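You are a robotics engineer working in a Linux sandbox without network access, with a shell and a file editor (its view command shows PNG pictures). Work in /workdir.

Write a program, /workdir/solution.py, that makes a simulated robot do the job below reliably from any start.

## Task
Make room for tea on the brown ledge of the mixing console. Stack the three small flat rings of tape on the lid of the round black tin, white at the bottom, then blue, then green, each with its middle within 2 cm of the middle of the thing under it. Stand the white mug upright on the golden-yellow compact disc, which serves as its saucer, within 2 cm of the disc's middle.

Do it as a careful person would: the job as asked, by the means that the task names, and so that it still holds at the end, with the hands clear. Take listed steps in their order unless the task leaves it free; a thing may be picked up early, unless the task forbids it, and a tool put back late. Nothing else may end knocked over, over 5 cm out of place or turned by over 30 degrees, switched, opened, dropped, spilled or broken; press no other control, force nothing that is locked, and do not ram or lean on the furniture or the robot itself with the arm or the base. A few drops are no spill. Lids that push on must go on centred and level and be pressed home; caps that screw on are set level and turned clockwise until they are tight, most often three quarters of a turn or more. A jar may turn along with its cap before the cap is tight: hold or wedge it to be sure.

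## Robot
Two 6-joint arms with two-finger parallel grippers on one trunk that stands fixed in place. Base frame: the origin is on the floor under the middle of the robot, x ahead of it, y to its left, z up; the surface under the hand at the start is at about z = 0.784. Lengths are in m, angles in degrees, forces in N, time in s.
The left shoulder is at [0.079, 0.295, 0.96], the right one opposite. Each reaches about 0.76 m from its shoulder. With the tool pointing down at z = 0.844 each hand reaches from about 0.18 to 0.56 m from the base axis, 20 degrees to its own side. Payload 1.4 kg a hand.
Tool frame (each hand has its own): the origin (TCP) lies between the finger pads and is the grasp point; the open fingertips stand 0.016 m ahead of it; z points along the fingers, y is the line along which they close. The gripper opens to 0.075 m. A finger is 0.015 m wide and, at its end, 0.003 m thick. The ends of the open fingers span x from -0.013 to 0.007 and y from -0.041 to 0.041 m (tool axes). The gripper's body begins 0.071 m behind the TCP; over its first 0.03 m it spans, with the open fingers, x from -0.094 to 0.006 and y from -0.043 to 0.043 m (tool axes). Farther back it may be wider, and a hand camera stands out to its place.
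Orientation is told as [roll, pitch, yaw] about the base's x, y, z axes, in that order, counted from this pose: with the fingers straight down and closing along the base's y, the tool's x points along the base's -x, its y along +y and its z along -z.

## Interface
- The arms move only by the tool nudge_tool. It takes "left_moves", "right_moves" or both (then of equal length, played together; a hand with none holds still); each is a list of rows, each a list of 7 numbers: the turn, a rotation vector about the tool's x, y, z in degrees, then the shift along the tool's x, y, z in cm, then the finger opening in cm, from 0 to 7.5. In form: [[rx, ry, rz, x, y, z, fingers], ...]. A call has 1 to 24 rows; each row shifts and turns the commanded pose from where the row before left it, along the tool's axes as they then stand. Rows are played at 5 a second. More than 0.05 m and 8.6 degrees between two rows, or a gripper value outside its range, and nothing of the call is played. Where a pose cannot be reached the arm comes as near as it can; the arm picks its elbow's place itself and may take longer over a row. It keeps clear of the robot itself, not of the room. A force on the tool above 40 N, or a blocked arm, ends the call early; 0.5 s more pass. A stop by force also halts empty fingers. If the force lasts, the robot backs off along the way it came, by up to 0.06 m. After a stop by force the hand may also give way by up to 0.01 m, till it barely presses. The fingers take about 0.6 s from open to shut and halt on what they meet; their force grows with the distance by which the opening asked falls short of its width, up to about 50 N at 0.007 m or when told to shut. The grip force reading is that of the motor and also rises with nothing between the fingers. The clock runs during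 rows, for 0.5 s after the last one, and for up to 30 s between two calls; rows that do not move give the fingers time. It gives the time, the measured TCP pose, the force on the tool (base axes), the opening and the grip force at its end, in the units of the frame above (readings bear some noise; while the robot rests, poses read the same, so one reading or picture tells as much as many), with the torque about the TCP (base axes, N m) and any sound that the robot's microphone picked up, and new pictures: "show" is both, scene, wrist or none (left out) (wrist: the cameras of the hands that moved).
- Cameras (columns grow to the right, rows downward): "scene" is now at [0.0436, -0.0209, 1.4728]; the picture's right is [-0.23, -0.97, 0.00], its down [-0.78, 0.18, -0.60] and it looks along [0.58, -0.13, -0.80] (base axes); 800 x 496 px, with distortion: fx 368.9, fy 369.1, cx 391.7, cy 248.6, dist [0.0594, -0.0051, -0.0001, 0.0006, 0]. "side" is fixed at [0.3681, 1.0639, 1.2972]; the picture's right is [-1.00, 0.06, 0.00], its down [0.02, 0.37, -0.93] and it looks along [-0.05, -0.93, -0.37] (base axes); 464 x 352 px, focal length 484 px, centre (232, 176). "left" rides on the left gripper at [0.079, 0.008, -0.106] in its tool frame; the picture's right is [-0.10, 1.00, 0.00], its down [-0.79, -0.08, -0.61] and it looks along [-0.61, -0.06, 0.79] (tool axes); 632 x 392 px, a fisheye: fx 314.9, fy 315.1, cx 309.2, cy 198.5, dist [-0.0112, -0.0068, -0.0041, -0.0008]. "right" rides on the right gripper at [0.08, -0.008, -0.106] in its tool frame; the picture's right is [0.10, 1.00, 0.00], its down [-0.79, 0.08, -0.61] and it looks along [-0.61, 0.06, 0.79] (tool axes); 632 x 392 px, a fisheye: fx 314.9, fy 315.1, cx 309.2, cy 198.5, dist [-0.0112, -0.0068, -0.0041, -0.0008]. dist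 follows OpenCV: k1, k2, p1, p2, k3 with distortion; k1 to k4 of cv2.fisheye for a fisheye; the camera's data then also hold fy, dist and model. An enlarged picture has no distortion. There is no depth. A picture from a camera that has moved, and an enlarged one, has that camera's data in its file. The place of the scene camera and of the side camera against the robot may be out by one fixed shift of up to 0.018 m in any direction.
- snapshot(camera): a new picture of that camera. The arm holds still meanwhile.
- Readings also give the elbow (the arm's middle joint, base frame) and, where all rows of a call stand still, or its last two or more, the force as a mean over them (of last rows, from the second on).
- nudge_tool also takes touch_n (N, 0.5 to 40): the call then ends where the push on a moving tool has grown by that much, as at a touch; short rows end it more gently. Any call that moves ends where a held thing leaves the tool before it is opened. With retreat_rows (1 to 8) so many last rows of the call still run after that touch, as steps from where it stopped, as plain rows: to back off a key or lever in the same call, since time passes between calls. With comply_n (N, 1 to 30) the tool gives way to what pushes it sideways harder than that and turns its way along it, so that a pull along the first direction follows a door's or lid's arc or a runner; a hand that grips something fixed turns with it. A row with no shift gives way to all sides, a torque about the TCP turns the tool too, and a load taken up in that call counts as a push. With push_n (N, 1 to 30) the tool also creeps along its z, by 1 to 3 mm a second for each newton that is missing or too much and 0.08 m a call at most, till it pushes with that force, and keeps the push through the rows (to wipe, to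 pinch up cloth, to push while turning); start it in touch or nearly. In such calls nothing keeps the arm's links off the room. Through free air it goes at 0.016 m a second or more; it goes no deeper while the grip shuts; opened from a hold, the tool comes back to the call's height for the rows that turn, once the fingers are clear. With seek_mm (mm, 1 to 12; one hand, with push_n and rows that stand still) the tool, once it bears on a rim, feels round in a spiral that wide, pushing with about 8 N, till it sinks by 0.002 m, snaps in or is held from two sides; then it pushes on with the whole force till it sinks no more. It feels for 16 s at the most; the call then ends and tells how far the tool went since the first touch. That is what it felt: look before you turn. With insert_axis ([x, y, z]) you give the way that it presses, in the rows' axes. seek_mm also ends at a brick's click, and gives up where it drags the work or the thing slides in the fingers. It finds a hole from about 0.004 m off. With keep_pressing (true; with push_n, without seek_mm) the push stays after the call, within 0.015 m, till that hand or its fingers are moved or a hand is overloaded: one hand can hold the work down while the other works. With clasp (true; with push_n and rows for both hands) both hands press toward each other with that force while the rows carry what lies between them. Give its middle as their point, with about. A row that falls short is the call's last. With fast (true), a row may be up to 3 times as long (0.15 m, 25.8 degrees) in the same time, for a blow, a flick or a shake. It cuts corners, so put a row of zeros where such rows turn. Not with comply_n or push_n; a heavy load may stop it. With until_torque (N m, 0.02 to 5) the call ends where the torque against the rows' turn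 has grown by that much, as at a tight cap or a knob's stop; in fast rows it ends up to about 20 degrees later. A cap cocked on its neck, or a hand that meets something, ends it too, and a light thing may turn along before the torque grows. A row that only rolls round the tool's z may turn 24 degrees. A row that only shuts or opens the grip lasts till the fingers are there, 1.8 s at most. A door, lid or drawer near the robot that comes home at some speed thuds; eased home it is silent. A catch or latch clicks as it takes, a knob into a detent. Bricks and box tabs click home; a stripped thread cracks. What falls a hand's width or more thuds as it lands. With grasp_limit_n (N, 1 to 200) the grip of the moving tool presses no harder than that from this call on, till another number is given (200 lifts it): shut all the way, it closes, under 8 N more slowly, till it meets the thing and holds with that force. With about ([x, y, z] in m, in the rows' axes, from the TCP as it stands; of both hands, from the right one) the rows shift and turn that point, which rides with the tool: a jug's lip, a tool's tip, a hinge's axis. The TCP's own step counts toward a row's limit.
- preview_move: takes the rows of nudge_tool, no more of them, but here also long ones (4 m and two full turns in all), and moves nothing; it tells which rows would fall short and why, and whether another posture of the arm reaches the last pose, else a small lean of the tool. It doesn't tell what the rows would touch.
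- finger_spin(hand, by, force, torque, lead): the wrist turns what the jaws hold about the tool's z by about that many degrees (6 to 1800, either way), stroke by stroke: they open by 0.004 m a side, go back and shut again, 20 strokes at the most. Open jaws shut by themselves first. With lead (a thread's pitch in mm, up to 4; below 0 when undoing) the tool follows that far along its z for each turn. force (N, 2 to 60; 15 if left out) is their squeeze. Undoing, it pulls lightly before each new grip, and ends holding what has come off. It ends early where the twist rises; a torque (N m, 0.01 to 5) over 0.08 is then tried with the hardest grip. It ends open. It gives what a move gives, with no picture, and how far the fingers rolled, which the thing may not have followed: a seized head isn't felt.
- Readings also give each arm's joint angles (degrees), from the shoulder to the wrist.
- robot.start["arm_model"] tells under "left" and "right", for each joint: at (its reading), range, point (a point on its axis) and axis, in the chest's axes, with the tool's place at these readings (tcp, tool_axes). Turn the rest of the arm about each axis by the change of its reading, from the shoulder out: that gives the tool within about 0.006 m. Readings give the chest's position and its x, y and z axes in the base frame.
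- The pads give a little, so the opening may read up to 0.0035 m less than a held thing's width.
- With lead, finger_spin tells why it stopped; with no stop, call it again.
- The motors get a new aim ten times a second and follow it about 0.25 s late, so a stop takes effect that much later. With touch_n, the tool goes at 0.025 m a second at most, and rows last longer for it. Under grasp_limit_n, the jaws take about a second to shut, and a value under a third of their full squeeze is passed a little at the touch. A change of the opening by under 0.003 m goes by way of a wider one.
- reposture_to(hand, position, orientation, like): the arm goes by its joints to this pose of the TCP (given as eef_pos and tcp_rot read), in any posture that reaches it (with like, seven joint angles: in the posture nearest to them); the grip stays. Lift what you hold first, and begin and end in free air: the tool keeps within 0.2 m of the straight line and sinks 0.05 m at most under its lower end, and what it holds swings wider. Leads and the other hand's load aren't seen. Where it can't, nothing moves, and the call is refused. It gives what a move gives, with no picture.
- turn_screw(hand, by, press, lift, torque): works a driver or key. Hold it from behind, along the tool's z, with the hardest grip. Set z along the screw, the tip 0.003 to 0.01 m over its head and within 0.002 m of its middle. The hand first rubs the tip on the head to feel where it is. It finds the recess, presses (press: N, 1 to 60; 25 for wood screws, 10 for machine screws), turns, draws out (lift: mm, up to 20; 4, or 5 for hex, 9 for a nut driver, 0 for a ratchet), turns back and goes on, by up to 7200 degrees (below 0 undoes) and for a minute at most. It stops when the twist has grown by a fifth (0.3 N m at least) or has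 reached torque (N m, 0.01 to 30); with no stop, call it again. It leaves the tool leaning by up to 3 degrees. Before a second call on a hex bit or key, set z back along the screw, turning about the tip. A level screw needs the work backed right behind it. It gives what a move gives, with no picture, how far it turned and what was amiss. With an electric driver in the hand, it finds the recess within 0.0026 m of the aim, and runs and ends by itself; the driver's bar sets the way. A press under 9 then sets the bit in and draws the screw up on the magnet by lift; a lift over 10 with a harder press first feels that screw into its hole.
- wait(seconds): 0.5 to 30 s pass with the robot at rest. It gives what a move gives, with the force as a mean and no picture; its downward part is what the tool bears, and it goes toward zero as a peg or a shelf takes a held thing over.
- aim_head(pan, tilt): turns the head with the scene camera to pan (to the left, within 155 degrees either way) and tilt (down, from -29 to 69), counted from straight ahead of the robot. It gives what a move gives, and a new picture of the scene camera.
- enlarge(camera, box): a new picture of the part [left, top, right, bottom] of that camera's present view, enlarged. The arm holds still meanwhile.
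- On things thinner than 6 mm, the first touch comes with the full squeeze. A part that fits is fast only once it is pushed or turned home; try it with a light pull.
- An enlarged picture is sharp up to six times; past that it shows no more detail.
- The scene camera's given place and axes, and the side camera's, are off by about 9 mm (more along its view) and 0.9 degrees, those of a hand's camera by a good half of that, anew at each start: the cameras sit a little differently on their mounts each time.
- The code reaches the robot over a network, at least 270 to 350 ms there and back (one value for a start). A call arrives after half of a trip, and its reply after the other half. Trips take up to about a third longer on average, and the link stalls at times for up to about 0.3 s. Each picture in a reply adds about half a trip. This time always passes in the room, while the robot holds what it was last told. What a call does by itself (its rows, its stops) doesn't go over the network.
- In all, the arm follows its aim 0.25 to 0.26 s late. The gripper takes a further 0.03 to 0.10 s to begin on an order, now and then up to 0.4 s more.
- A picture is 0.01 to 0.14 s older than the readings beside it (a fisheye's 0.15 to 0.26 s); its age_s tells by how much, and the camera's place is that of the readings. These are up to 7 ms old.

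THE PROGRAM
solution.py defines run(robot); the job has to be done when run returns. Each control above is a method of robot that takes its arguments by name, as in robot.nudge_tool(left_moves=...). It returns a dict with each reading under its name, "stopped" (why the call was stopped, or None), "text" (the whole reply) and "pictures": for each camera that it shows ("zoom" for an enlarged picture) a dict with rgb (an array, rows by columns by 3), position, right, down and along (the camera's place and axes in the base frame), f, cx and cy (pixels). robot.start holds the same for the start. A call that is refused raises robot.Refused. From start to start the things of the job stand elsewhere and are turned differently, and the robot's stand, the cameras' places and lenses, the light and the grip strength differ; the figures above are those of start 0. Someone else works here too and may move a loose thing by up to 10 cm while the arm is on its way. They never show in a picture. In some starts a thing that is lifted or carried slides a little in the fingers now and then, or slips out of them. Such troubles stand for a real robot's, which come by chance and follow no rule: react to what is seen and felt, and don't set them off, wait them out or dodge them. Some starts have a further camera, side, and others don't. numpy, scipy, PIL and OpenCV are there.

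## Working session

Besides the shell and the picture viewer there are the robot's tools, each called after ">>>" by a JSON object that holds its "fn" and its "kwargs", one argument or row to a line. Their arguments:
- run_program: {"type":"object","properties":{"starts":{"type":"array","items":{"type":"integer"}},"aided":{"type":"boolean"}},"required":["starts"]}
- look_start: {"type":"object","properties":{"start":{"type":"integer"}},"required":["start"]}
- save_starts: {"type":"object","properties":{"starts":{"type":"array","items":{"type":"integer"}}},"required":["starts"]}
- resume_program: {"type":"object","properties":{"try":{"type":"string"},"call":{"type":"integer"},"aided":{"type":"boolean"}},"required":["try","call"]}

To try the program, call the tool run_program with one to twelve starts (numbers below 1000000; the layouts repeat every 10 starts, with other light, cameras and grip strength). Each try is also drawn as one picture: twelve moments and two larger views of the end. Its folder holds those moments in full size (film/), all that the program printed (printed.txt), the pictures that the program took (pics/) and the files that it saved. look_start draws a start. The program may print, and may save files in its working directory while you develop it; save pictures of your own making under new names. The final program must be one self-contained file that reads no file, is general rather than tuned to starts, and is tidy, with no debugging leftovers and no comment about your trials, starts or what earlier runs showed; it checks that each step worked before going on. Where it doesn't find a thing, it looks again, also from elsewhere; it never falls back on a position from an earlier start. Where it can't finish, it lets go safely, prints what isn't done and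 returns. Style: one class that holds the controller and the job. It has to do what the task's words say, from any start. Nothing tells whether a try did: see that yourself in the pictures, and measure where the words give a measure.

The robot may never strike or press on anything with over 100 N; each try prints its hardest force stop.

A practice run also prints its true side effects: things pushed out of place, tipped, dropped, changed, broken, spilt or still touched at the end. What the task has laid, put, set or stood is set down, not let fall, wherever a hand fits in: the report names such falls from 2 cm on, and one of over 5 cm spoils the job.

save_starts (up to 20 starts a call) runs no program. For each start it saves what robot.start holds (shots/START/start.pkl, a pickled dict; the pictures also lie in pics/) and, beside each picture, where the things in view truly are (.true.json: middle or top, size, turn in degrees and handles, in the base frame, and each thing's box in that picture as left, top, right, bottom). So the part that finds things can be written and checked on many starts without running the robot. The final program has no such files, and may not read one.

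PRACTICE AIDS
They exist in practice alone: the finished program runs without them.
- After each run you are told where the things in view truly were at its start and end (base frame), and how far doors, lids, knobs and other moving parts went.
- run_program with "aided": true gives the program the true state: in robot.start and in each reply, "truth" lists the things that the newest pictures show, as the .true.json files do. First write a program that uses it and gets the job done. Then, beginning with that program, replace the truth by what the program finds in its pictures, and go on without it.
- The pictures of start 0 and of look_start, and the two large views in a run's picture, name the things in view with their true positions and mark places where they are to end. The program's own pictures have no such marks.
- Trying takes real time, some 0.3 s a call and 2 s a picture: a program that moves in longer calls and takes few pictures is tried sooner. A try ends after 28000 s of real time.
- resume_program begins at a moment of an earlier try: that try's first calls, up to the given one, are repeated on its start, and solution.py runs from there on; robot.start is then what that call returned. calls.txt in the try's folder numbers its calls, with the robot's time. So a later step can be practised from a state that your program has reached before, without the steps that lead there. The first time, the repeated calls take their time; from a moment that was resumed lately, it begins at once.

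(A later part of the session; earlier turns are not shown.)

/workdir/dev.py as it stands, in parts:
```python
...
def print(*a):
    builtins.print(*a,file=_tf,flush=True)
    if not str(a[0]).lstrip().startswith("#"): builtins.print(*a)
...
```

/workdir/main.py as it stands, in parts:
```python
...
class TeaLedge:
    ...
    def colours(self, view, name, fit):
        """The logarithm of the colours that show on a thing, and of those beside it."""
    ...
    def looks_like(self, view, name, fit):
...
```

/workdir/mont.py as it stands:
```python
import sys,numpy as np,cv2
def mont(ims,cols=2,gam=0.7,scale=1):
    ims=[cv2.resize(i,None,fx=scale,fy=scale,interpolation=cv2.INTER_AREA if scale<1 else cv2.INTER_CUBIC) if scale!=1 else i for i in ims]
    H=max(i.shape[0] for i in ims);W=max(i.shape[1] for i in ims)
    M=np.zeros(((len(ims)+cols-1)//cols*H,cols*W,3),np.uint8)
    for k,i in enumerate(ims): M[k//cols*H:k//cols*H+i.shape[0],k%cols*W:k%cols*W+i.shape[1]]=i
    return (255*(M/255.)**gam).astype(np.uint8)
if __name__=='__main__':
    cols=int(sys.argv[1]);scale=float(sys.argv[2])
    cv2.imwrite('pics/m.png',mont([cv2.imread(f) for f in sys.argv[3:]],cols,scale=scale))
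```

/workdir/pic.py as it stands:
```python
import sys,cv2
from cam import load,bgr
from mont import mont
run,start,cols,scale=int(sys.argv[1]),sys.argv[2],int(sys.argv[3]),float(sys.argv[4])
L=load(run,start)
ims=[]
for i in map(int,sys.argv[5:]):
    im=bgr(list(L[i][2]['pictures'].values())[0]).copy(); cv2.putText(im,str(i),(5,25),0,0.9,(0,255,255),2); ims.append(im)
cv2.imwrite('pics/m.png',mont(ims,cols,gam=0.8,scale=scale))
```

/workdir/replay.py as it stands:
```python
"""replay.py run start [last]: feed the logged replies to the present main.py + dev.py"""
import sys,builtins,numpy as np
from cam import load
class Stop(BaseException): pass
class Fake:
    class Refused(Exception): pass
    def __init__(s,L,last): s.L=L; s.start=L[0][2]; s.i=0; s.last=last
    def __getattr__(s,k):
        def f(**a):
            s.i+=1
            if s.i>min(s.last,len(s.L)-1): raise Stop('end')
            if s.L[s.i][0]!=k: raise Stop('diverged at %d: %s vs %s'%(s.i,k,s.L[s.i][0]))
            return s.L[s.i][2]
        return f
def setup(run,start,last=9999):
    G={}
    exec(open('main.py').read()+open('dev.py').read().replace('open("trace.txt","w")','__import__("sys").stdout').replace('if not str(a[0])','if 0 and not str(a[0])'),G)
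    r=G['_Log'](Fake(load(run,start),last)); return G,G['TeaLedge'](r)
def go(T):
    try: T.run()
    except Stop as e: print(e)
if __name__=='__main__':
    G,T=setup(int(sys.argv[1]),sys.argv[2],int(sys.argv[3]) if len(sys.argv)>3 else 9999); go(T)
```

>>> {"fn": "run_program", "kwargs": {
  "starts": [1,2,3,4,5,6,7,8,9],
  "aided": true
}}

```text
start 1: the program ran to its end; ended at 218 s after 107 calls; force stops 0; side effects: none; picture: runs/006_start1/film.png
truly, at the start (base frame, m): splicing tape middle [0.395, 0.127, 0.789], turned 119.0 degrees; drum damper tin middle [0.424, -0.079, 0.801], turned 90.0 degrees; splicing tape middle [0.349, 0.031, 0.789], turned 19.0 degrees; splicing tape middle [0.317, -0.094, 0.789], turned 11.0 degrees; mug middle [0.433, -0.198, 0.833], turned -90.0 degrees; blank disc middle [0.39, -0.309, 0.787], turned -90.0 degrees; number pad key middle [0.336, 0.412, 0.791], slid to -0.0 (shut 0.0, open 0.002); number pad key middle [0.336, 0.43, 0.791], slid to -0.0 (shut 0.0, open 0.002); number pad key middle [0.336, 0.449, 0.791], slid to -0.0 (shut 0.0, open 0.002); number pad key middle [0.355, 0.412, 0.791], slid to -0.0 (shut 0.0, open 0.002); number pad key middle [0.355, 0.43, 0.791], slid to -0.0 (shut 0.0, open 0.002); number pad key middle [0.336, 0.468, 0.791], slid to -0.0 (shut 0.0, open 0.002); number pad key middle [0.355, 0.449, 0.791], slid to -0.0 (shut 0.0, open 0.002); number pad key middle [0.374, 0.412, 0.791], slid to -0.0 (shut 0.0, open 0.002); number pad key middle [0.374, 0.43, 0.791], slid to -0.0 (shut 0.0, open 0.002); number pad key middle [0.355, 0.468, 0.791], slid to -0.0 (shut 0.0, open 0.002)
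truly, at the end (base frame, m): splicing tape middle [0.427, -0.081, 0.819], turned 79.0 degrees; drum damper tin middle [0.424, -0.079, 0.801], turned 90.0 degrees; splicing tape middle [0.424, -0.08, 0.826], turned 5.0 degrees; splicing tape middle [0.424, -0.077, 0.833], turned 72.0 degrees; mug middle [0.391, -0.318, 0.835], turned -92.0 degrees; blank disc middle [0.39, -0.309, 0.787], turned -90.0 degrees; number pad key middle [0.336, 0.43, 0.791], slid to -0.0 (shut 0.0, open 0.002); number pad key middle [0.336, 0.412, 0.791], slid to -0.0 (shut 0.0, open 0.002); number pad key middle [0.336, 0.449, 0.791], slid to -0.0 (shut 0.0, open 0.002); number pad key middle [0.336, 0.468, 0.791], slid to -0.0 (shut 0.0, open 0.002); number pad key middle [0.355, 0.43, 0.791], slid to -0.0 (shut 0.0, open 0.002); east key middle [0.336, 0.494, 0.791], slid to -0.0 (shut 0.0, open 0.002); number pad key middle [0.355, 0.412, 0.791], slid to -0.0 (shut 0.0, open 0.002); number pad key middle [0.355, 0.449, 0.791], slid to -0.0 (shut 0.0, open 0.002); number pad key middle [0.355, 0.468, 0.791], slid to -0.0 (shut 0.0, open 0.002); south key middle [0.336, 0.513, 0.791], slid to -0.0 (shut 0.0, open 0.002)
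truly, parts that move: number pad key slides from 0 (shut) to 2 (open) mm: -0 at the start, -0 to -0 on the way, -0 at the end; east key slides from 0 (shut) to 2 (open) mm: -0 at the start, -0 to -0 on the way, -0 at the end; south key slides from 0 (shut) to 2 (open) mm: -0 at the start, -0 to -0 on the way, -0 at the end; shift button slides from 0 (shut) to 2 (open) mm: -0 at the start, -0 to -0 on the way, -0 at the end; volume controller cut button slides from 0 (shut) to 2 (open) mm: -0 at the start, -0 to -0 on the way, -0 at the end; talkback button slides from 0 (shut) to 2 (open) mm: -0 at the start, -0 to -0 on the way, -0 at the end; mono button slides from 0 (shut) to 2 (open) mm: -0 at the start, -0 to -0 on the way, -0 at the end; volume controller trim knob turns from 0 (shut) to 270 (open) degrees: 162 at the start, 162 to 162 on the way, 162 at the end
Done: the rings are stacked on the tin and the mug stands on the disc.

start 2: the program ran to its end; ended at 368 s after 168 calls; force stops 0; side effects: none; picture: runs/006_start2/film.png
truly, at the start (base frame, m): splicing tape middle [0.465, 0.193, 0.789], turned 70.0 degrees; drum damper tin middle [0.475, 0.097, 0.801], turned -90.0 degrees; splicing tape middle [0.373, 0.151, 0.789], turned -72.0 degrees; splicing tape middle [0.39, -0.028, 0.789], turned 147.0 degrees; mug middle [0.515, -0.029, 0.834], turned -90.0 degrees; blank disc middle [0.401, -0.208, 0.787], turned 28.0 degrees; number pad key middle [0.386, 0.48, 0.791], slid to -0.0 (shut 0.0, open 0.002); number pad key middle [0.386, 0.462, 0.791], slid to -0.0 (shut 0.0, open 0.002); number pad key middle [0.386, 0.499, 0.791], slid to -0.0 (shut 0.0, open 0.002); number pad key middle [0.386, 0.518, 0.791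], slid to -0.0 (shut 0.0, open 0.002); east key middle [0.386, 0.544, 0.791], slid to -0.0 (shut 0.0, open 0.002); number pad key middle [0.405, 0.48, 0.791], slid to -0.0 (shut 0.0, open 0.002); number pad key middle [0.405, 0.462, 0.791], slid to -0.0 (shut 0.0, open 0.002); number pad key middle [0.405, 0.499, 0.791], slid to -0.0 (shut 0.0, open 0.002); number pad key middle [0.405, 0.518, 0.791], slid to -0.0 (shut 0.0, open 0.002); south key middle [0.386, 0.563, 0.791], slid to -0.0 (shut 0.0, open 0.002)
truly, at the end (base frame, m): splicing tape middle [0.465, 0.193, 0.789], turned 70.0 degrees; drum damper tin middle [0.475, 0.097, 0.801], turned -90.0 degrees; splicing tape middle [0.373, 0.151, 0.789], turned -72.0 degrees; splicing tape middle [0.39, -0.028, 0.789], turned 147.0 degrees; mug middle [0.515, -0.029, 0.834], turned -90.0 degrees; blank disc middle [0.401, -0.208, 0.787], turned 28.0 degrees; shift button middle [0.36, 0.284, 0.789], slid to -0.0 (shut 0.0, open 0.002); volume controller cut button middle [0.591, 0.239, 0.828], slid to -0.0 (shut 0.0, open 0.002); talkback button middle [0.578, 0.282, 0.796], slid to -0.0 (shut 0.0, open 0.002); volume controller middle [0.624, 0.239, 0.818], turned -90.0 degrees; mono button middle [0.559, 0.34, 0.792], slid to -0.0 (shut 0.0, open 0.002); trackpad middle [0.432, 0.372, 0.79], turned -91.0 degrees; volume controller trim knob middle [0.631, 0.239, 0.841], turned to 162.0 degrees (shut 0.0, open 270.0); equaliser sub a gain knob middle [0.693, 0.172, 0.836], turned to 135.0 degrees (shut 0.0, open 270.0); equaliser bass a gain knob middle [0.693, 0.131, 0.836], turned to 135.0 degrees (shut 0.0, open 270.0); equaliser mid a gain knob middle [0.693, 0.09, 0.836], turned to 135.0 degrees (shut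 0.0, open 270.0)
truly, parts that move: number pad key slides from 0 (shut) to 2 (open) mm: -0 at the start, -0 to -0 on the way, -0 at the end; east key slides from 0 (shut) to 2 (open) mm: -0 at the start, -0 to -0 on the way, -0 at the end; south key slides from 0 (shut) to 2 (open) mm: -0 at the start, -0 to -0 on the way, -0 at the end; shift button slides from 0 (shut) to 2 (open) mm: -0 at the start, -0 to -0 on the way, -0 at the end; volume controller cut button slides from 0 (shut) to 2 (open) mm: -0 at the start, -0 to -0 on the way, -0 at the end; talkback button slides from 0 (shut) to 2 (open) mm: -0 at the start, -0 to -0 on the way, -0 at the end; mono button slides from 0 (shut) to 2 (open) mm: -0 at the start, -0 to -0 on the way, -0 at the end; loop button slides from 0 (shut) to 2 (open) mm: -0 at the start, -0 to -0 on the way, -0 at the end
Looking again: the white ring is no longer where it was
Looking again: the white ring is no longer where it was
Looking again: the white ring is no longer where it was
Looking again: the white ring is no longer where it was
Looking again: the white ring is no longer where it was
Looking again: the white ring is no longer where it was
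Looking again: the white ring is no longer where it was
Looking again: the white ring is no longer where it was
Looking again: the white ring is no longer where it was
Looking again: the white ring is no longer where it was
Looking again: the white ring is no longer where it was
Looking again: the white ring is no longer where it was

start 3: the program ran to its end; ended at 299 s after 124 calls; force stops 0; side effects: none; picture: runs/006_start3/film.png
truly, at the start (base frame, m): splicing tape middle [0.542, 0.182, 0.789], turned 55.0 degrees; drum damper tin middle [0.547, 0.048, 0.801], turned 86.0 degrees; splicing tape middle [0.447, 0.124, 0.789], turned 5.0 degrees; splicing tape middle [0.42, -0.077, 0.789], turned 115.0 degrees; mug middle [0.562, -0.087, 0.834], turned -90.0 degrees; blank disc middle [0.49, -0.189, 0.787], turned -90.0 degrees; number pad key middle [0.436, 0.512, 0.791], slid to -0.0 (shut 0.0, open 0.002); number pad key middle [0.436, 0.53, 0.791], slid to -0.0 (shut 0.0, open 0.002); shift button middle [0.41, 0.334, 0.789], slid to -0.0 (shut 0.0, open 0.002); number pad key middle [0.436, 0.549, 0.791], slid to -0.0 (shut 0.0, open 0.002); number pad key middle [0.455, 0.512, 0.791], slid to -0.0 (shut 0.0, open 0.002); number pad key middle [0.455, 0.53, 0.791], slid to -0.0 (shut 0.0, open 0.002); number pad key middle [0.436, 0.568, 0.791], slid to -0.0 (shut 0.0, open 0.002); number pad key middle [0.455, 0.549, 0.791], slid to -0.0 (shut 0.0, open 0.002); number pad key middle [0.474, 0.512, 0.791], slid to -0.0 (shut 0.0, open 0.002); east key middle [0.436, 0.594, 0.791], slid to -0.0 (shut 0.0, open 0.002)
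truly, at the end (base frame, m): splicing tape middle [0.548, 0.046, 0.82], turned 42.0 degrees; drum damper tin middle [0.547, 0.048, 0.801], turned 86.0 degrees; splicing tape middle [0.447, 0.124, 0.789], turned 5.0 degrees; splicing tape middle [0.42, -0.077, 0.789], turned 115.0 degrees; mug middle [0.562, -0.087, 0.834], turned -90.0 degrees; blank disc middle [0.49, -0.189, 0.787], turned -90.0 degrees; shift button middle [0.41, 0.334, 0.789], slid to -0.0 (shut 0.0, open 0.002); volume controller cut button middle [0.641, 0.289, 0.828], slid to -0.0 (shut 0.0, open 0.002); volume controller middle [0.674, 0.289, 0.818], turned -90.0 degrees; volume controller trim knob middle [0.681, 0.289, 0.841], turned to 162.0 degrees (shut 0.0, open 270.0); trackpad middle [0.482, 0.422, 0.79], turned -91.0 degrees; equaliser mid a gain knob middle [0.743, 0.14, 0.836], turned to 135.0 degrees (shut 0.0, open 270.0); equaliser presence a gain knob middle [0.743, 0.099, 0.836], turned to 135.0 degrees (shut 0.0, open 270.0); equaliser bass a gain knob middle [0.743, 0.181, 0.836], turned to 135.0 degrees (shut 0.0, open 270.0); equaliser air a gain knob middle [0.743, 0.058, 0.836], turned to 135.0 degrees (shut 0.0, open 270.0); equaliser in button middle [0.735, 0.015, 0.825], slid to -0.0 (shut 0.0, open 0.002)
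truly, parts that move: number pad key slides from 0 (shut) to 2 (open) mm: -0 at the start, -0 to -0 on the way, -0 at the end; shift button slides from 0 (shut) to 2 (open) mm: -0 at the start, -0 to -0 on the way, -0 at the end; east key slides from 0 (shut) to 2 (open) mm: -0 at the start, -0 to -0 on the way, -0 at the end; volume controller cut button slides from 0 (shut) to 2 (open) mm: -0 at the start, -0 to -0 on the way, -0 at the end; volume controller trim knob turns from 0 (shut) to 270 (open) degrees: 162 at the start, 162 to 162 on the way, 162 at the end; talkback button slides from 0 (shut) to 2 (open) mm: -0 at the start, -0 to -0 on the way, -0 at the end; mono button slides from 0 (shut) to 2 (open) mm: -0 at the start, -0 to -0 on the way, -0 at the end; equaliser sub a gain knob turns from 0 (shut) to 270 (open) degrees: 135 at the start, 135 to 135 on the way, 135 at the end
Looking again: the blue ring is no longer where it was
Looking again: the blue ring is no longer where it was
Looking again: the blue ring is no longer where it was
Looking again: the blue ring is no longer where it was
Looking again: the blue ring is no longer where it was
Looking again: the blue ring is no longer where it was
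Looking again: the blue ring is no longer where it was
Looking again: the blue ring is no longer where it was
Looking again: the blue ring is no longer where it was
Looking again: the blue ring is no longer where it was
Looking again: the blue ring is no longer where it was

start 4: the program ran to its end; ended at 224 s after 108 calls; force stops 0; side effects: none; picture: runs/006_start4/film.png
truly, at the start (base frame, m): splicing tape middle [0.424, 0.228, 0.789], turned -179.0 degrees; drum damper tin middle [0.427, 0.03, 0.801], turned 90.0 degrees; splicing tape middle [0.355, 0.141, 0.789], turned 22.0 degrees; splicing tape middle [0.333, 0.023, 0.789], turned -5.0 degrees; mug middle [0.42, -0.118, 0.833], turned -90.0 degrees; blank disc middle [0.379, -0.263, 0.787], turned -168.0 degrees; number pad key middle [0.336, 0.462, 0.791], slid to -0.0 (shut 0.0, open 0.002); number pad key middle [0.336, 0.48, 0.791], slid to -0.0 (shut 0.0, open 0.002); number pad key middle [0.336, 0.499, 0.791], slid to -0.0 (shut 0.0, open 0.002); number pad key middle [0.336, 0.518, 0.791], slid to -0.0 (shut 0.0, open 0.002); number pad key middle [0.355, 0.462, 0.791], slid to -0.0 (shut 0.0, open 0.002); number pad key middle [0.355, 0.48, 0.791], slid to -0.0 (shut 0.0, open 0.002); number pad key middle [0.355, 0.499, 0.791], slid to -0.0 (shut 0.0, open 0.002); number pad key middle [0.355, 0.518, 0.791], slid to -0.0 (shut 0.0, open 0.002); east key middle [0.336, 0.544, 0.791], slid to -0.0 (shut 0.0, open 0.002); number pad key middle [0.374, 0.462, 0.791], slid to -0.0 (shut 0.0, open 0.002)
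truly, at the end (base frame, m): splicing tape middle [0.429, 0.029, 0.819], turned -164.0 degrees; drum damper tin middle [0.427, 0.029, 0.801], turned 90.0 degrees; splicing tape middle [0.431, 0.028, 0.826], turned 13.0 degrees; splicing tape middle [0.428, 0.031, 0.833], turned 8.0 degrees; mug middle [0.38, -0.273, 0.835], turned -96.0 degrees; blank disc middle [0.379, -0.263, 0.787], turned -168.0 degrees; number pad key middle [0.336, 0.462, 0.791], slid to -0.0 (shut 0.0, open 0.002); number pad key middle [0.336, 0.48, 0.791], slid to -0.0 (shut 0.0, open 0.002); number pad key middle [0.336, 0.499, 0.791], slid to -0.0 (shut 0.0, open 0.002); number pad key middle [0.355, 0.462, 0.791], slid to -0.0 (shut 0.0, open 0.002); number pad key middle [0.336, 0.518, 0.791], slid to -0.0 (shut 0.0, open 0.002); number pad key middle [0.355, 0.48, 0.791], slid to -0.0 (shut 0.0, open 0.002); number pad key middle [0.355, 0.499, 0.791], slid to -0.0 (shut 0.0, open 0.002); number pad key middle [0.374, 0.462, 0.791], slid to -0.0 (shut 0.0, open 0.002); number pad key middle [0.355, 0.518, 0.791], slid to -0.0 (shut 0.0, open 0.002); east key middle [0.336, 0.544, 0.791], slid to -0.0 (shut 0.0, open 0.002)
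truly, parts that move: number pad key slides from 0 (shut) to 2 (open) mm: -0 at the start, -0 to -0 on the way, -0 at the end; east key slides from 0 (shut) to 2 (open) mm: -0 at the start, -0 to -0 on the way, -0 at the end; shift button slides from 0 (shut) to 2 (open) mm: -0 at the start, -0 to -0 on the way, -0 at the end; mono button slides from 0 (shut) to 2 (open) mm: -0 at the start, -0 to -0 on the way, -0 at the end; volume controller cut button slides from 0 (shut) to 2 (open) mm: -0 at the start, -0 to -0 on the way, -0 at the end; talkback button slides from 0 (shut) to 2 (open) mm: -0 at the start, -0 to -0 on the way, -0 at the end; loop button slides from 0 (shut) to 2 (open) mm: -0 at the start, -0 to -0 on the way, -0 at the end; volume controller trim knob turns from 0 (shut) to 270 (open) degrees: 162 at the start, 162 to 162 on the way, 162 at the end
Done: the rings are stacked on the tin and the mug stands on the disc.

start 5: the program ran to its end; ended at 218 s after 108 calls; force stops 0; side effects: none; picture: runs/006_start5/film.png
truly, at the start (base frame, m): splicing tape middle [0.489, 0.135, 0.789], turned -58.0 degrees; drum damper tin middle [0.428, -0.011, 0.801], turned -85.0 degrees; splicing tape middle [0.371, 0.109, 0.789], turned 82.0 degrees; splicing tape middle [0.398, -0.129, 0.789], turned -70.0 degrees; mug middle [0.521, -0.182, 0.835], turned -90.0 degrees; blank disc middle [0.44, -0.241, 0.787], turned -90.0 degrees; number pad key middle [0.386, 0.462, 0.791], slid to -0.0 (shut 0.0, open 0.002); number pad key middle [0.386, 0.48, 0.791], slid to -0.0 (shut 0.0, open 0.002); number pad key middle [0.386, 0.499, 0.791], slid to -0.0 (shut 0.0, open 0.002); number pad key middle [0.405, 0.462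, 0.791], slid to -0.0 (shut 0.0, open 0.002); number pad key middle [0.405, 0.48, 0.791], slid to -0.0 (shut 0.0, open 0.002); number pad key middle [0.386, 0.518, 0.791], slid to -0.0 (shut 0.0, open 0.002); number pad key middle [0.405, 0.499, 0.791], slid to -0.0 (shut 0.0, open 0.002); number pad key middle [0.424, 0.462, 0.791], slid to -0.0 (shut 0.0, open 0.002); number pad key middle [0.405, 0.518, 0.791], slid to -0.0 (shut 0.0, open 0.002); number pad key middle [0.424, 0.48, 0.791], slid to -0.0 (shut 0.0, open 0.002)
truly, at the end (base frame, m): splicing tape middle [0.43, -0.012, 0.819], turned -78.0 degrees; drum damper tin middle [0.428, -0.011, 0.801], turned -85.0 degrees; splicing tape middle [0.429, -0.011, 0.826], turned 53.0 degrees; splicing tape middle [0.43, -0.011, 0.833], turned -78.0 degrees; mug middle [0.438, -0.251, 0.835], turned -94.0 degrees; blank disc middle [0.44, -0.241, 0.787], turned -90.0 degrees; number pad key middle [0.386, 0.462, 0.791], slid to -0.0 (shut 0.0, open 0.002); number pad key middle [0.386, 0.48, 0.791], slid to -0.0 (shut 0.0, open 0.002); number pad key middle [0.386, 0.499, 0.791], slid to -0.0 (shut 0.0, open 0.002); number pad key middle [0.386, 0.518, 0.791], slid to -0.0 (shut 0.0, open 0.002); number pad key middle [0.405, 0.462, 0.791], slid to -0.0 (shut 0.0, open 0.002); number pad key middle [0.405, 0.48, 0.791], slid to -0.0 (shut 0.0, open 0.002); number pad key middle [0.405, 0.499, 0.791], slid to -0.0 (shut 0.0, open 0.002); east key middle [0.386, 0.544, 0.791], slid to -0.0 (shut 0.0, open 0.002); number pad key middle [0.405, 0.518, 0.791], slid to -0.0 (shut 0.0, open 0.002); shift button middle [0.36, 0.284, 0.789], slid to -0.0 (shut 0.0, open 0.002)
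truly, parts that move: number pad key slides from 0 (shut) to 2 (open) mm: -0 at the start, -0 to -0 on the way, -0 at the end; east key slides from 0 (shut) to 2 (open) mm: -0 at the start, -0 to -0 on the way, -0 at the end; shift button slides from 0 (shut) to 2 (open) mm: -0 at the start, -0 to -0 on the way, -0 at the end; volume controller cut button slides from 0 (shut) to 2 (open) mm: -0 at the start, -0 to -0 on the way, -0 at the end; talkback button slides from 0 (shut) to 2 (open) mm: -0 at the start, -0 to -0 on the way, -0 at the end; volume controller trim knob turns from 0 (shut) to 270 (open) degrees: 162 at the start, 162 to 162 on the way, 162 at the end; mono button slides from 0 (shut) to 2 (open) mm: -0 at the start, -0 to -0 on the way, -0 at the end; dim button slides from 0 (shut) to 2 (open) mm: -0 at the start, -0 to -0 on the way, -0 at the end
Done: the rings are stacked on the tin and the mug stands on the disc.

start 6: the program ran to its end; ended at 211 s after 106 calls; force stops 0; side effects: none; picture: runs/006_start6/film.png
truly, at the start (base frame, m): splicing tape middle [0.461, 0.235, 0.789], turned -158.0 degrees; drum damper tin middle [0.455, 0.095, 0.802], turned -90.0 degrees; splicing tape middle [0.327, 0.191, 0.789], turned -123.0 degrees; splicing tape middle [0.332, 0.052, 0.789], turned -127.0 degrees; mug middle [0.329, -0.075, 0.833], turned -90.0 degrees; blank disc middle [0.421, -0.155, 0.787], turned -90.0 degrees; number pad key middle [0.336, 0.512, 0.791], slid to -0.0 (shut 0.0, open 0.002); number pad key middle [0.336, 0.53, 0.791], slid to -0.0 (shut 0.0, open 0.002); number pad key middle [0.336, 0.549, 0.791], slid to -0.0 (shut 0.0, open 0.002); number pad key middle [0.355, 0.512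, 0.791], slid to -0.0 (shut 0.0, open 0.002); number pad key middle [0.355, 0.53, 0.791], slid to -0.0 (shut 0.0, open 0.002); number pad key middle [0.336, 0.568, 0.791], slid to -0.0 (shut 0.0, open 0.002); number pad key middle [0.355, 0.549, 0.791], slid to -0.0 (shut 0.0, open 0.002); number pad key middle [0.374, 0.512, 0.791], slid to -0.0 (shut 0.0, open 0.002); number pad key middle [0.374, 0.53, 0.791], slid to -0.0 (shut 0.0, open 0.002); number pad key middle [0.355, 0.568, 0.791], slid to -0.0 (shut 0.0, open 0.002)
truly, at the end (base frame, m): splicing tape middle [0.456, 0.094, 0.821], turned -177.0 degrees; drum damper tin middle [0.455, 0.095, 0.802], turned -90.0 degrees; splicing tape middle [0.456, 0.094, 0.828], turned -130.0 degrees; splicing tape middle [0.456, 0.095, 0.835], turned -63.0 degrees; mug middle [0.413, -0.167, 0.835], turned -103.0 degrees; blank disc middle [0.421, -0.155, 0.787], turned -90.0 degrees; shift button middle [0.31, 0.334, 0.789], slid to -0.0 (shut 0.0, open 0.002); number pad key middle [0.336, 0.512, 0.791], slid to -0.0 (shut 0.0, open 0.002); number pad key middle [0.336, 0.53, 0.791], slid to -0.0 (shut 0.0, open 0.002); number pad key middle [0.355, 0.512, 0.791], slid to -0.0 (shut 0.0, open 0.002); trackpad middle [0.382, 0.422, 0.79], turned -91.0 degrees; number pad key middle [0.336, 0.549, 0.791], slid to -0.0 (shut 0.0, open 0.002); number pad key middle [0.355, 0.53, 0.791], slid to -0.0 (shut 0.0, open 0.002); number pad key middle [0.374, 0.512, 0.791], slid to -0.0 (shut 0.0, open 0.002); number pad key middle [0.336, 0.568, 0.791], slid to -0.0 (shut 0.0, open 0.002); number pad key middle [0.355, 0.549, 0.791], slid to -0.0 (shut 0.0, open 0.002)
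truly, parts that move: number pad key slides from 0 (shut) to 2 (open) mm: -0 at the start, -0 to -0 on the way, -0 at the end; shift button slides from 0 (shut) to 2 (open) mm: -0 at the start, -0 to -0 on the way, -0 at the end; volume controller cut button slides from 0 (shut) to 2 (open) mm: -0 at the start, -0 to -0 on the way, -0 at the end; talkback button slides from 0 (shut) to 2 (open) mm: -0 at the start, -0 to -0 on the way, -0 at the end; volume controller trim knob turns from 0 (shut) to 270 (open) degrees: 162 at the start, 162 to 162 on the way, 162 at the end; mono button slides from 0 (shut) to 2 (open) mm: -0 at the start, -0 to -0 on the way, -0 at the end; dim button slides from 0 (shut) to 2 (open) mm: -0 at the start, -0 to -0 on the way, -0 at the end; loop button slides from 0 (shut) to 2 (open) mm: -0 at the start, -0 to -0 on the way, -0 at the end
Done: the rings are stacked on the tin and the mug stands on the disc.

start 7: the program ran to its end; ended at 214 s after 105 calls; force stops 0; side effects: none; picture: runs/006_start7/film.png
truly, at the start (base frame, m): splicing tape middle [0.445, 0.202, 0.789], turned -149.0 degrees; drum damper tin middle [0.505, -0.018, 0.802], turned -144.0 degrees; splicing tape middle [0.421, 0.108, 0.789], turned 63.0 degrees; splicing tape middle [0.368, 0.002, 0.789], turned -27.0 degrees; mug middle [0.394, -0.126, 0.833], turned -90.0 degrees; blank disc middle [0.44, -0.249, 0.787], turned -90.0 degrees; number pad key middle [0.386, 0.462, 0.791], slid to -0.0 (shut 0.0, open 0.002); number pad key middle [0.386, 0.48, 0.791], slid to -0.0 (shut 0.0, open 0.002); number pad key middle [0.386, 0.499, 0.791], slid to -0.0 (shut 0.0, open 0.002); number pad key middle [0.386, 0.518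, 0.791], slid to -0.0 (shut 0.0, open 0.002); number pad key middle [0.405, 0.462, 0.791], slid to -0.0 (shut 0.0, open 0.002); number pad key middle [0.405, 0.48, 0.791], slid to -0.0 (shut 0.0, open 0.002); number pad key middle [0.405, 0.499, 0.791], slid to -0.0 (shut 0.0, open 0.002); east key middle [0.386, 0.544, 0.791], slid to -0.0 (shut 0.0, open 0.002); number pad key middle [0.405, 0.518, 0.791], slid to -0.0 (shut 0.0, open 0.002); number pad key middle [0.424, 0.462, 0.791], slid to -0.0 (shut 0.0, open 0.002)
truly, at the end (base frame, m): splicing tape middle [0.509, -0.019, 0.821], turned -171.0 degrees; drum damper tin middle [0.505, -0.019, 0.802], turned -144.0 degrees; splicing tape middle [0.507, -0.019, 0.828], turned 55.0 degrees; splicing tape middle [0.505, -0.018, 0.835], turned -9.0 degrees; mug middle [0.437, -0.259, 0.835], turned -96.0 degrees; blank disc middle [0.44, -0.249, 0.787], turned -90.0 degrees; number pad key middle [0.386, 0.462, 0.791], slid to -0.0 (shut 0.0, open 0.002); number pad key middle [0.386, 0.48, 0.791], slid to -0.0 (shut 0.0, open 0.002); number pad key middle [0.386, 0.499, 0.791], slid to -0.0 (shut 0.0, open 0.002); number pad key middle [0.405, 0.462, 0.791], slid to -0.0 (shut 0.0, open 0.002); number pad key middle [0.386, 0.518, 0.791], slid to -0.0 (shut 0.0, open 0.002); number pad key middle [0.405, 0.48, 0.791], slid to -0.0 (shut 0.0, open 0.002); shift button middle [0.36, 0.284, 0.789], slid to -0.0 (shut 0.0, open 0.002); number pad key middle [0.405, 0.499, 0.791], slid to -0.0 (shut 0.0, open 0.002); east key middle [0.386, 0.544, 0.791], slid to -0.0 (shut 0.0, open 0.002); number pad key middle [0.405, 0.518, 0.791], slid to -0.0 (shut 0.0, open 0.002)
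truly, parts that move: number pad key slides from 0 (shut) to 2 (open) mm: -0 at the start, -0 to -0 on the way, -0 at the end; east key slides from 0 (shut) to 2 (open) mm: -0 at the start, -0 to -0 on the way, -0 at the end; shift button slides from 0 (shut) to 2 (open) mm: -0 at the start, -0 to -0 on the way, -0 at the end; volume controller cut button slides from 0 (shut) to 2 (open) mm: -0 at the start, -0 to -0 on the way, -0 at the end; talkback button slides from 0 (shut) to 2 (open) mm: -0 at the start, -0 to -0 on the way, -0 at the end; mono button slides from 0 (shut) to 2 (open) mm: -0 at the start, -0 to -0 on the way, -0 at the end; volume controller trim knob turns from 0 (shut) to 270 (open) degrees: 162 at the start, 162 to 162 on the way, 162 at the end; loop button slides from 0 (shut) to 2 (open) mm: -0 at the start, -0 to -0 on the way, -0 at the end
Done: the rings are stacked on the tin and the mug stands on the disc.

start 8: the program ran to its end; ended at 213 s after 103 calls; force stops 0; side effects: none; picture: runs/006_start8/film.png
truly, at the start (base frame, m): splicing tape middle [0.497, 0.261, 0.789], turned -163.0 degrees; drum damper tin middle [0.504, 0.095, 0.802], turned -90.0 degrees; splicing tape middle [0.42, 0.222, 0.789], turned -167.0 degrees; splicing tape middle [0.39, 0.089, 0.789], turned -96.0 degrees; mug middle [0.447, -0.113, 0.833], turned -90.0 degrees; blank disc middle [0.406, -0.216, 0.787], turned 114.0 degrees; number pad key middle [0.386, 0.512, 0.791], slid to -0.0 (shut 0.0, open 0.002); number pad key middle [0.386, 0.53, 0.791], slid to -0.0 (shut 0.0, open 0.002); number pad key middle [0.386, 0.549, 0.791], slid to -0.0 (shut 0.0, open 0.002); number pad key middle [0.405, 0.512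, 0.791], slid to -0.0 (shut 0.0, open 0.002); number pad key middle [0.386, 0.568, 0.791], slid to -0.0 (shut 0.0, open 0.002); number pad key middle [0.405, 0.53, 0.791], slid to -0.0 (shut 0.0, open 0.002); number pad key middle [0.405, 0.549, 0.791], slid to -0.0 (shut 0.0, open 0.002); number pad key middle [0.424, 0.512, 0.791], slid to -0.0 (shut 0.0, open 0.002); east key middle [0.386, 0.594, 0.791], slid to -0.0 (shut 0.0, open 0.002); number pad key middle [0.405, 0.568, 0.791], slid to -0.0 (shut 0.0, open 0.002)
truly, at the end (base frame, m): splicing tape middle [0.506, 0.096, 0.821], turned 177.0 degrees; drum damper tin middle [0.503, 0.095, 0.802], turned -90.0 degrees; splicing tape middle [0.505, 0.096, 0.828], turned -179.0 degrees; splicing tape middle [0.504, 0.094, 0.835], turned -89.0 degrees; mug middle [0.399, -0.222, 0.835], turned -106.0 degrees; blank disc middle [0.406, -0.216, 0.787], turned 114.0 degrees; shift button middle [0.36, 0.334, 0.789], slid to -0.0 (shut 0.0, open 0.002); number pad key middle [0.386, 0.512, 0.791], slid to -0.0 (shut 0.0, open 0.002); number pad key middle [0.386, 0.53, 0.791], slid to -0.0 (shut 0.0, open 0.002); number pad key middle [0.405, 0.512, 0.791], slid to -0.0 (shut 0.0, open 0.002); number pad key middle [0.386, 0.549, 0.791], slid to -0.0 (shut 0.0, open 0.002); number pad key middle [0.405, 0.53, 0.791], slid to -0.0 (shut 0.0, open 0.002); trackpad middle [0.432, 0.422, 0.79], turned -91.0 degrees; number pad key middle [0.386, 0.568, 0.791], slid to -0.0 (shut 0.0, open 0.002); number pad key middle [0.424, 0.512, 0.791], slid to -0.0 (shut 0.0, open 0.002); number pad key middle [0.405, 0.549, 0.791], slid to -0.0 (shut 0.0, open 0.002)
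truly, parts that move: number pad key slides from 0 (shut) to 2 (open) mm: -0 at the start, -0 to -0 on the way, -0 at the end; east key slides from 0 (shut) to 2 (open) mm: -0 at the start, -0 to -0 on the way, -0 at the end; shift button slides from 0 (shut) to 2 (open) mm: -0 at the start, -0 to -0 on the way, -0 at the end; volume controller cut button slides from 0 (shut) to 2 (open) mm: -0 at the start, -0 to -0 on the way, -0 at the end; talkback button slides from 0 (shut) to 2 (open) mm: -0 at the start, -0 to -0 on the way, -0 at the end; mono button slides from 0 (shut) to 2 (open) mm: -0 at the start, -0 to -0 on the way, -0 at the end; volume controller trim knob turns from 0 (shut) to 270 (open) degrees: 162 at the start, 162 to 162 on the way, 162 at the end; dim button slides from 0 (shut) to 2 (open) mm: -0 at the start, -0 to -0 on the way, -0 at the end
Done: the rings are stacked on the tin and the mug stands on the disc.

start 9: the program ran to its end; ended at 217 s after 103 calls; force stops 0; side effects: none; picture: runs/006_start9/film.png
truly, at the start (base frame, m): splicing tape middle [0.525, 0.224, 0.789], turned 150.0 degrees; drum damper tin middle [0.532, 0.09, 0.801], turned 15.0 degrees; splicing tape middle [0.411, 0.189, 0.79], turned 172.0 degrees; splicing tape middle [0.427, 0.054, 0.789], turned 177.0 degrees; mug middle [0.43, -0.052, 0.833], turned -90.0 degrees; blank disc middle [0.47, -0.183, 0.787], turned 87.0 degrees; shift button middle [0.41, 0.284, 0.789], slid to -0.0 (shut 0.0, open 0.002); trackpad middle [0.482, 0.372, 0.79], turned -91.0 degrees; number pad key middle [0.436, 0.462, 0.791], slid to -0.0 (shut 0.0, open 0.002); number pad key middle [0.455, 0.462, 0.791], slid to -0.0 (shut 0.0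, open 0.002); number pad key middle [0.436, 0.48, 0.791], slid to -0.0 (shut 0.0, open 0.002); number pad key middle [0.474, 0.462, 0.791], slid to -0.0 (shut 0.0, open 0.002); number pad key middle [0.455, 0.48, 0.791], slid to -0.0 (shut 0.0, open 0.002); number pad key middle [0.493, 0.462, 0.791], slid to -0.0 (shut 0.0, open 0.002); volume controller cut button middle [0.641, 0.239, 0.828], slid to -0.0 (shut 0.0, open 0.002); number pad key middle [0.474, 0.48, 0.791], slid to -0.0 (shut 0.0, open 0.002)
truly, at the end (base frame, m): splicing tape middle [0.533, 0.087, 0.819], turned -175.0 degrees; drum damper tin middle [0.534, 0.092, 0.801], turned 15.0 degrees; splicing tape middle [0.535, 0.091, 0.826], turned 156.0 degrees; splicing tape middle [0.537, 0.09, 0.833], turned -139.0 degrees; mug middle [0.466, -0.191, 0.835], turned -105.0 degrees; blank disc middle [0.47, -0.183, 0.787], turned 87.0 degrees; number pad key middle [0.436, 0.462, 0.791], slid to -0.0 (shut 0.0, open 0.002); number pad key middle [0.436, 0.48, 0.791], slid to -0.0 (shut 0.0, open 0.002); number pad key middle [0.436, 0.499, 0.791], slid to -0.0 (shut 0.0, open 0.002); number pad key middle [0.436, 0.518, 0.791], slid to -0.0 (shut 0.0, open 0.002); number pad key middle [0.455, 0.462, 0.791], slid to -0.0 (shut 0.0, open 0.002); number pad key middle [0.455, 0.48, 0.791], slid to -0.0 (shut 0.0, open 0.002); east key middle [0.436, 0.544, 0.791], slid to -0.0 (shut 0.0, open 0.002); shift button middle [0.41, 0.284, 0.789], slid to -0.0 (shut 0.0, open 0.002); number pad key middle [0.455, 0.499, 0.791], slid to -0.0 (shut 0.0, open 0.002); number pad key middle [0.455, 0.518, 0.791], slid to -0.0 (shut 0.0, open 0.002)
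truly, parts that move: shift button slides from 0 (shut) to 2 (open) mm: -0 at the start, -0 to -0 on the way, -0 at the end; number pad key slides from 0 (shut) to 2 (open) mm: -0 at the start, -0 to -0 on the way, -0 at the end; volume controller cut button slides from 0 (shut) to 2 (open) mm: -0 at the start, -0 to -0 on the way, -0 at the end; east key slides from 0 (shut) to 2 (open) mm: -0 at the start, -0 to -0 on the way, -0 at the end; mono button slides from 0 (shut) to 2 (open) mm: -0 at the start, -0 to -0 on the way, -0 at the end; talkback button slides from 0 (shut) to 2 (open) mm: -0 at the start, -0 to -0 on the way, -0 at the end; loop button slides from 0 (shut) to 2 (open) mm: -0 at the start, -0 to -0 on the way, -0 at the end; dim button slides from 0 (shut) to 2 (open) mm: -0 at the start, -0 to -0 on the way, -0 at the end
Done: the rings are stacked on the tin and the mug stands on the disc.
```

```bash
cd /workdir; head -14 runs/006_start2/trace.txt | cut -c1-220; echo; grep -n -B3 -m2 NONE runs/006_start3/trace.txt | cut -c1-200; grep -c . runs/006_start*/trace.txt; grep -h "NONE\|raised\|STOP" runs/006_start[14-9]/trace.txt
```

```text
#0 t0 rise tip [ 245.9  478.7 1016.2] F [0.1, -0.1, 0.1] op 0.0751 0N (0.0s)
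#1 t3 rise tip [ 304.5 -120.   957.4] F [-0.4, 0.5, -0.5] op 0.0751 0N (0.0s)
#5 t11 survey {'mug': [530, -2, 786], 'tin': [486, 106, 786], 'disc': [410, -201, 786], 'white': [476, 204, 786], 'blue': [384, 162, 786], 'green': [400, -19, 786]} stack [] handle -95.0 ledge [452. -24. 786.] 0 (7.3s)
#5 t11 plan white cost 1.9 left tilt 30 yaw -43 side 0 (0.5s)
#7 t24 find_mount [2.  3.  5.3] [-0.2 -0.1  0.2] (0.4s)
#7 t24 sight white moved [-12.  -12.8   3.2] rel(f,l,z) [  78.6  -17.1 -122.2] level [-0.5  1.1] q 0.81 seen 1.00 (0.9s)
#9 t28 sight white moved [ 1.1 -0.5 -0.4] rel(f,l,z) [  7.3  -0.3 -31. ] level [-0.4  1.1] q 0.82 seen 1.00 (0.2s)
#13 t36 lower err [-0.3 -0.1  0.8] tip [463.2 192.2 789.6] F [-1.6, 0.9, -1.8] op 0.0680 0N (0.0s)
#14 t36 sight white NONE (0.2s)
Looking again: the white ring is no longer where it was
#15 t38 rise tip [459.  193.  822.5] F [0.4, 0.4, -2.0] op 0.0680 0N (0.0s)
#19 t46 survey {'mug': [530, -2, 786], 'tin': [486, 107, 786], 'disc': [410, -201, 786], 'white': [476, 204, 786], 'blue': [384, 162, 786], 'green': [400, -19, 786]} stack [] handle -95.0 ledge [452. -24. 786.] 0 (3.8s)
#19 t46 plan white cost 1.9 left tilt 30 yaw -43 side 0 (0.6s)
#21 t56 sight white moved [-11.7 -12.5   3.3] rel(f,l,z) [  76.9  -18.6 -122.9] level [-0.5  1.1] q 0.81 seen 1.00 (0.5s)

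22-#30 t67 survey {'mug': [601, -65, 786], 'tin': [586, 54, 786], 'white': [587, 52, 816], 'disc': [522, -186, 786], 'blue': [485, 133, 786], 'green': [453, -71, 786]} stack ['white'] handle -95.0 led
23-#30 t67 plan blue cost 1.7 left tilt 30 yaw -21 side 0 (0.4s)
24-#32 t75 sight blue moved [-38.4 -14.4   5. ] rel(f,l,z) [  47.7  -29.8 -119.6] level [-1.1  2.8] q 0.72 seen 1.00 (0.6s)
25:#34 t78 sight blue NONE (0.1s)
--
28-#39 t89 survey {'mug': [601, -65, 786], 'tin': [586, 54, 786], 'white': [587, 52, 816], 'disc': [522, -186, 786], 'blue': [485, 133, 786], 'green': [453, -71, 786]} stack ['white'] handle -95.0 led
29-#39 t89 plan blue cost 1.7 left tilt 30 yaw -21 side 0 (0.4s)
30-#41 t97 sight blue moved [-38.8 -14.3   5.8] rel(f,l,z) [  47.9  -32.3 -117.4] level [-1.2  2.7] q 0.72 seen 1.00 (0.5s)
31:#43 t100 sight blue NONE (0.1s)
runs/006_start1/trace.txt:78
runs/006_start2/trace.txt:98
runs/006_start3/trace.txt:86
runs/006_start4/trace.txt:78
runs/006_start5/trace.txt:78
runs/006_start6/trace.txt:78
runs/006_start7/trace.txt:78
runs/006_start8/trace.txt:78
runs/006_start9/trace.txt:78
```

```bash
cd /workdir && python3 pic.py 6 2 3 0.6 5 9 14; cp pics/m.png pics/a.png; python3 pic.py 6 3 3 0.6 30 32 34; python3 -c "
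import cv2,numpy as np
cv2.imwrite('pics/m.png',np.vstack([cv2.imread('pics/a.png'),cv2.imread('pics/m.png')]))"
cat > dbg.py <<'E'
"""dbg.py run start idx: details of the fits made on picture idx"""
import sys,numpy as np,io,contextlib
from replay import *
run,start,idx=int(sys.argv[1]),sys.argv[2],int(sys.argv[3])
G,T=setup(run,start,idx); C=G['TeaLedge']
G['print']=lambda *a:None
oref=C.refine; ofind=C.find
def find(s,view,name,*a,**k):
    s._n=name; return ofind(s,view,name,*a,**k)
def ref(s,view,*a,**k):
    f=oref(s,view,*a,**k)
    if s.robot.r.i==idx and hasattr(s,'_n'):
        own,bes=s.colours(view,s._n,f)
        if len(own) and len(bes): print(s._n,(a[1]*1000).round(),(f.pos*1000).round(),'q %.2f seen %.2f'%(f.quality,f.seen),np.degrees(G['turn_of'](f.rot))[:2].round(1),s.looks_like(view,s._n,f),'sp %.2f'%np.ptp(np.percentile(own.max(1),(15,85))),np.median(own,0).round(2),np.median(bes,0).round(2))
    return f
C.refine=ref;C.find=find
go(T)
E
python3 dbg.py 6 2 14;python3 dbg.py 6 3 34
```

```text
white [466. 190. 789.] [466. 190. 789.] q 0.81 seen 1.00 [-0. -0.] False sp 0.52 [5.34 5.25 5.12] [4.46 4.23 3.93]
white [462. 200. 789.] [458. 202. 790.] q 0.26 seen 1.00 [3.1 0.6] False sp 0.95 [4.74 4.59 4.41] [4.76 4.53 4.24]
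white [474. 182. 789.] [466. 190. 796.] q 0.29 seen 1.00 [0.2 0.1] False sp 0.95 [4.9  4.71 4.45] [4.63 4.44 4.19]
end
blue [448. 118. 791.] [447. 118. 792.] q 0.75 seen 1.00 [0.4 0.2] False sp 0.50 [4.16 4.48 4.92] [4.81 4.56 4.3 ]
end
```

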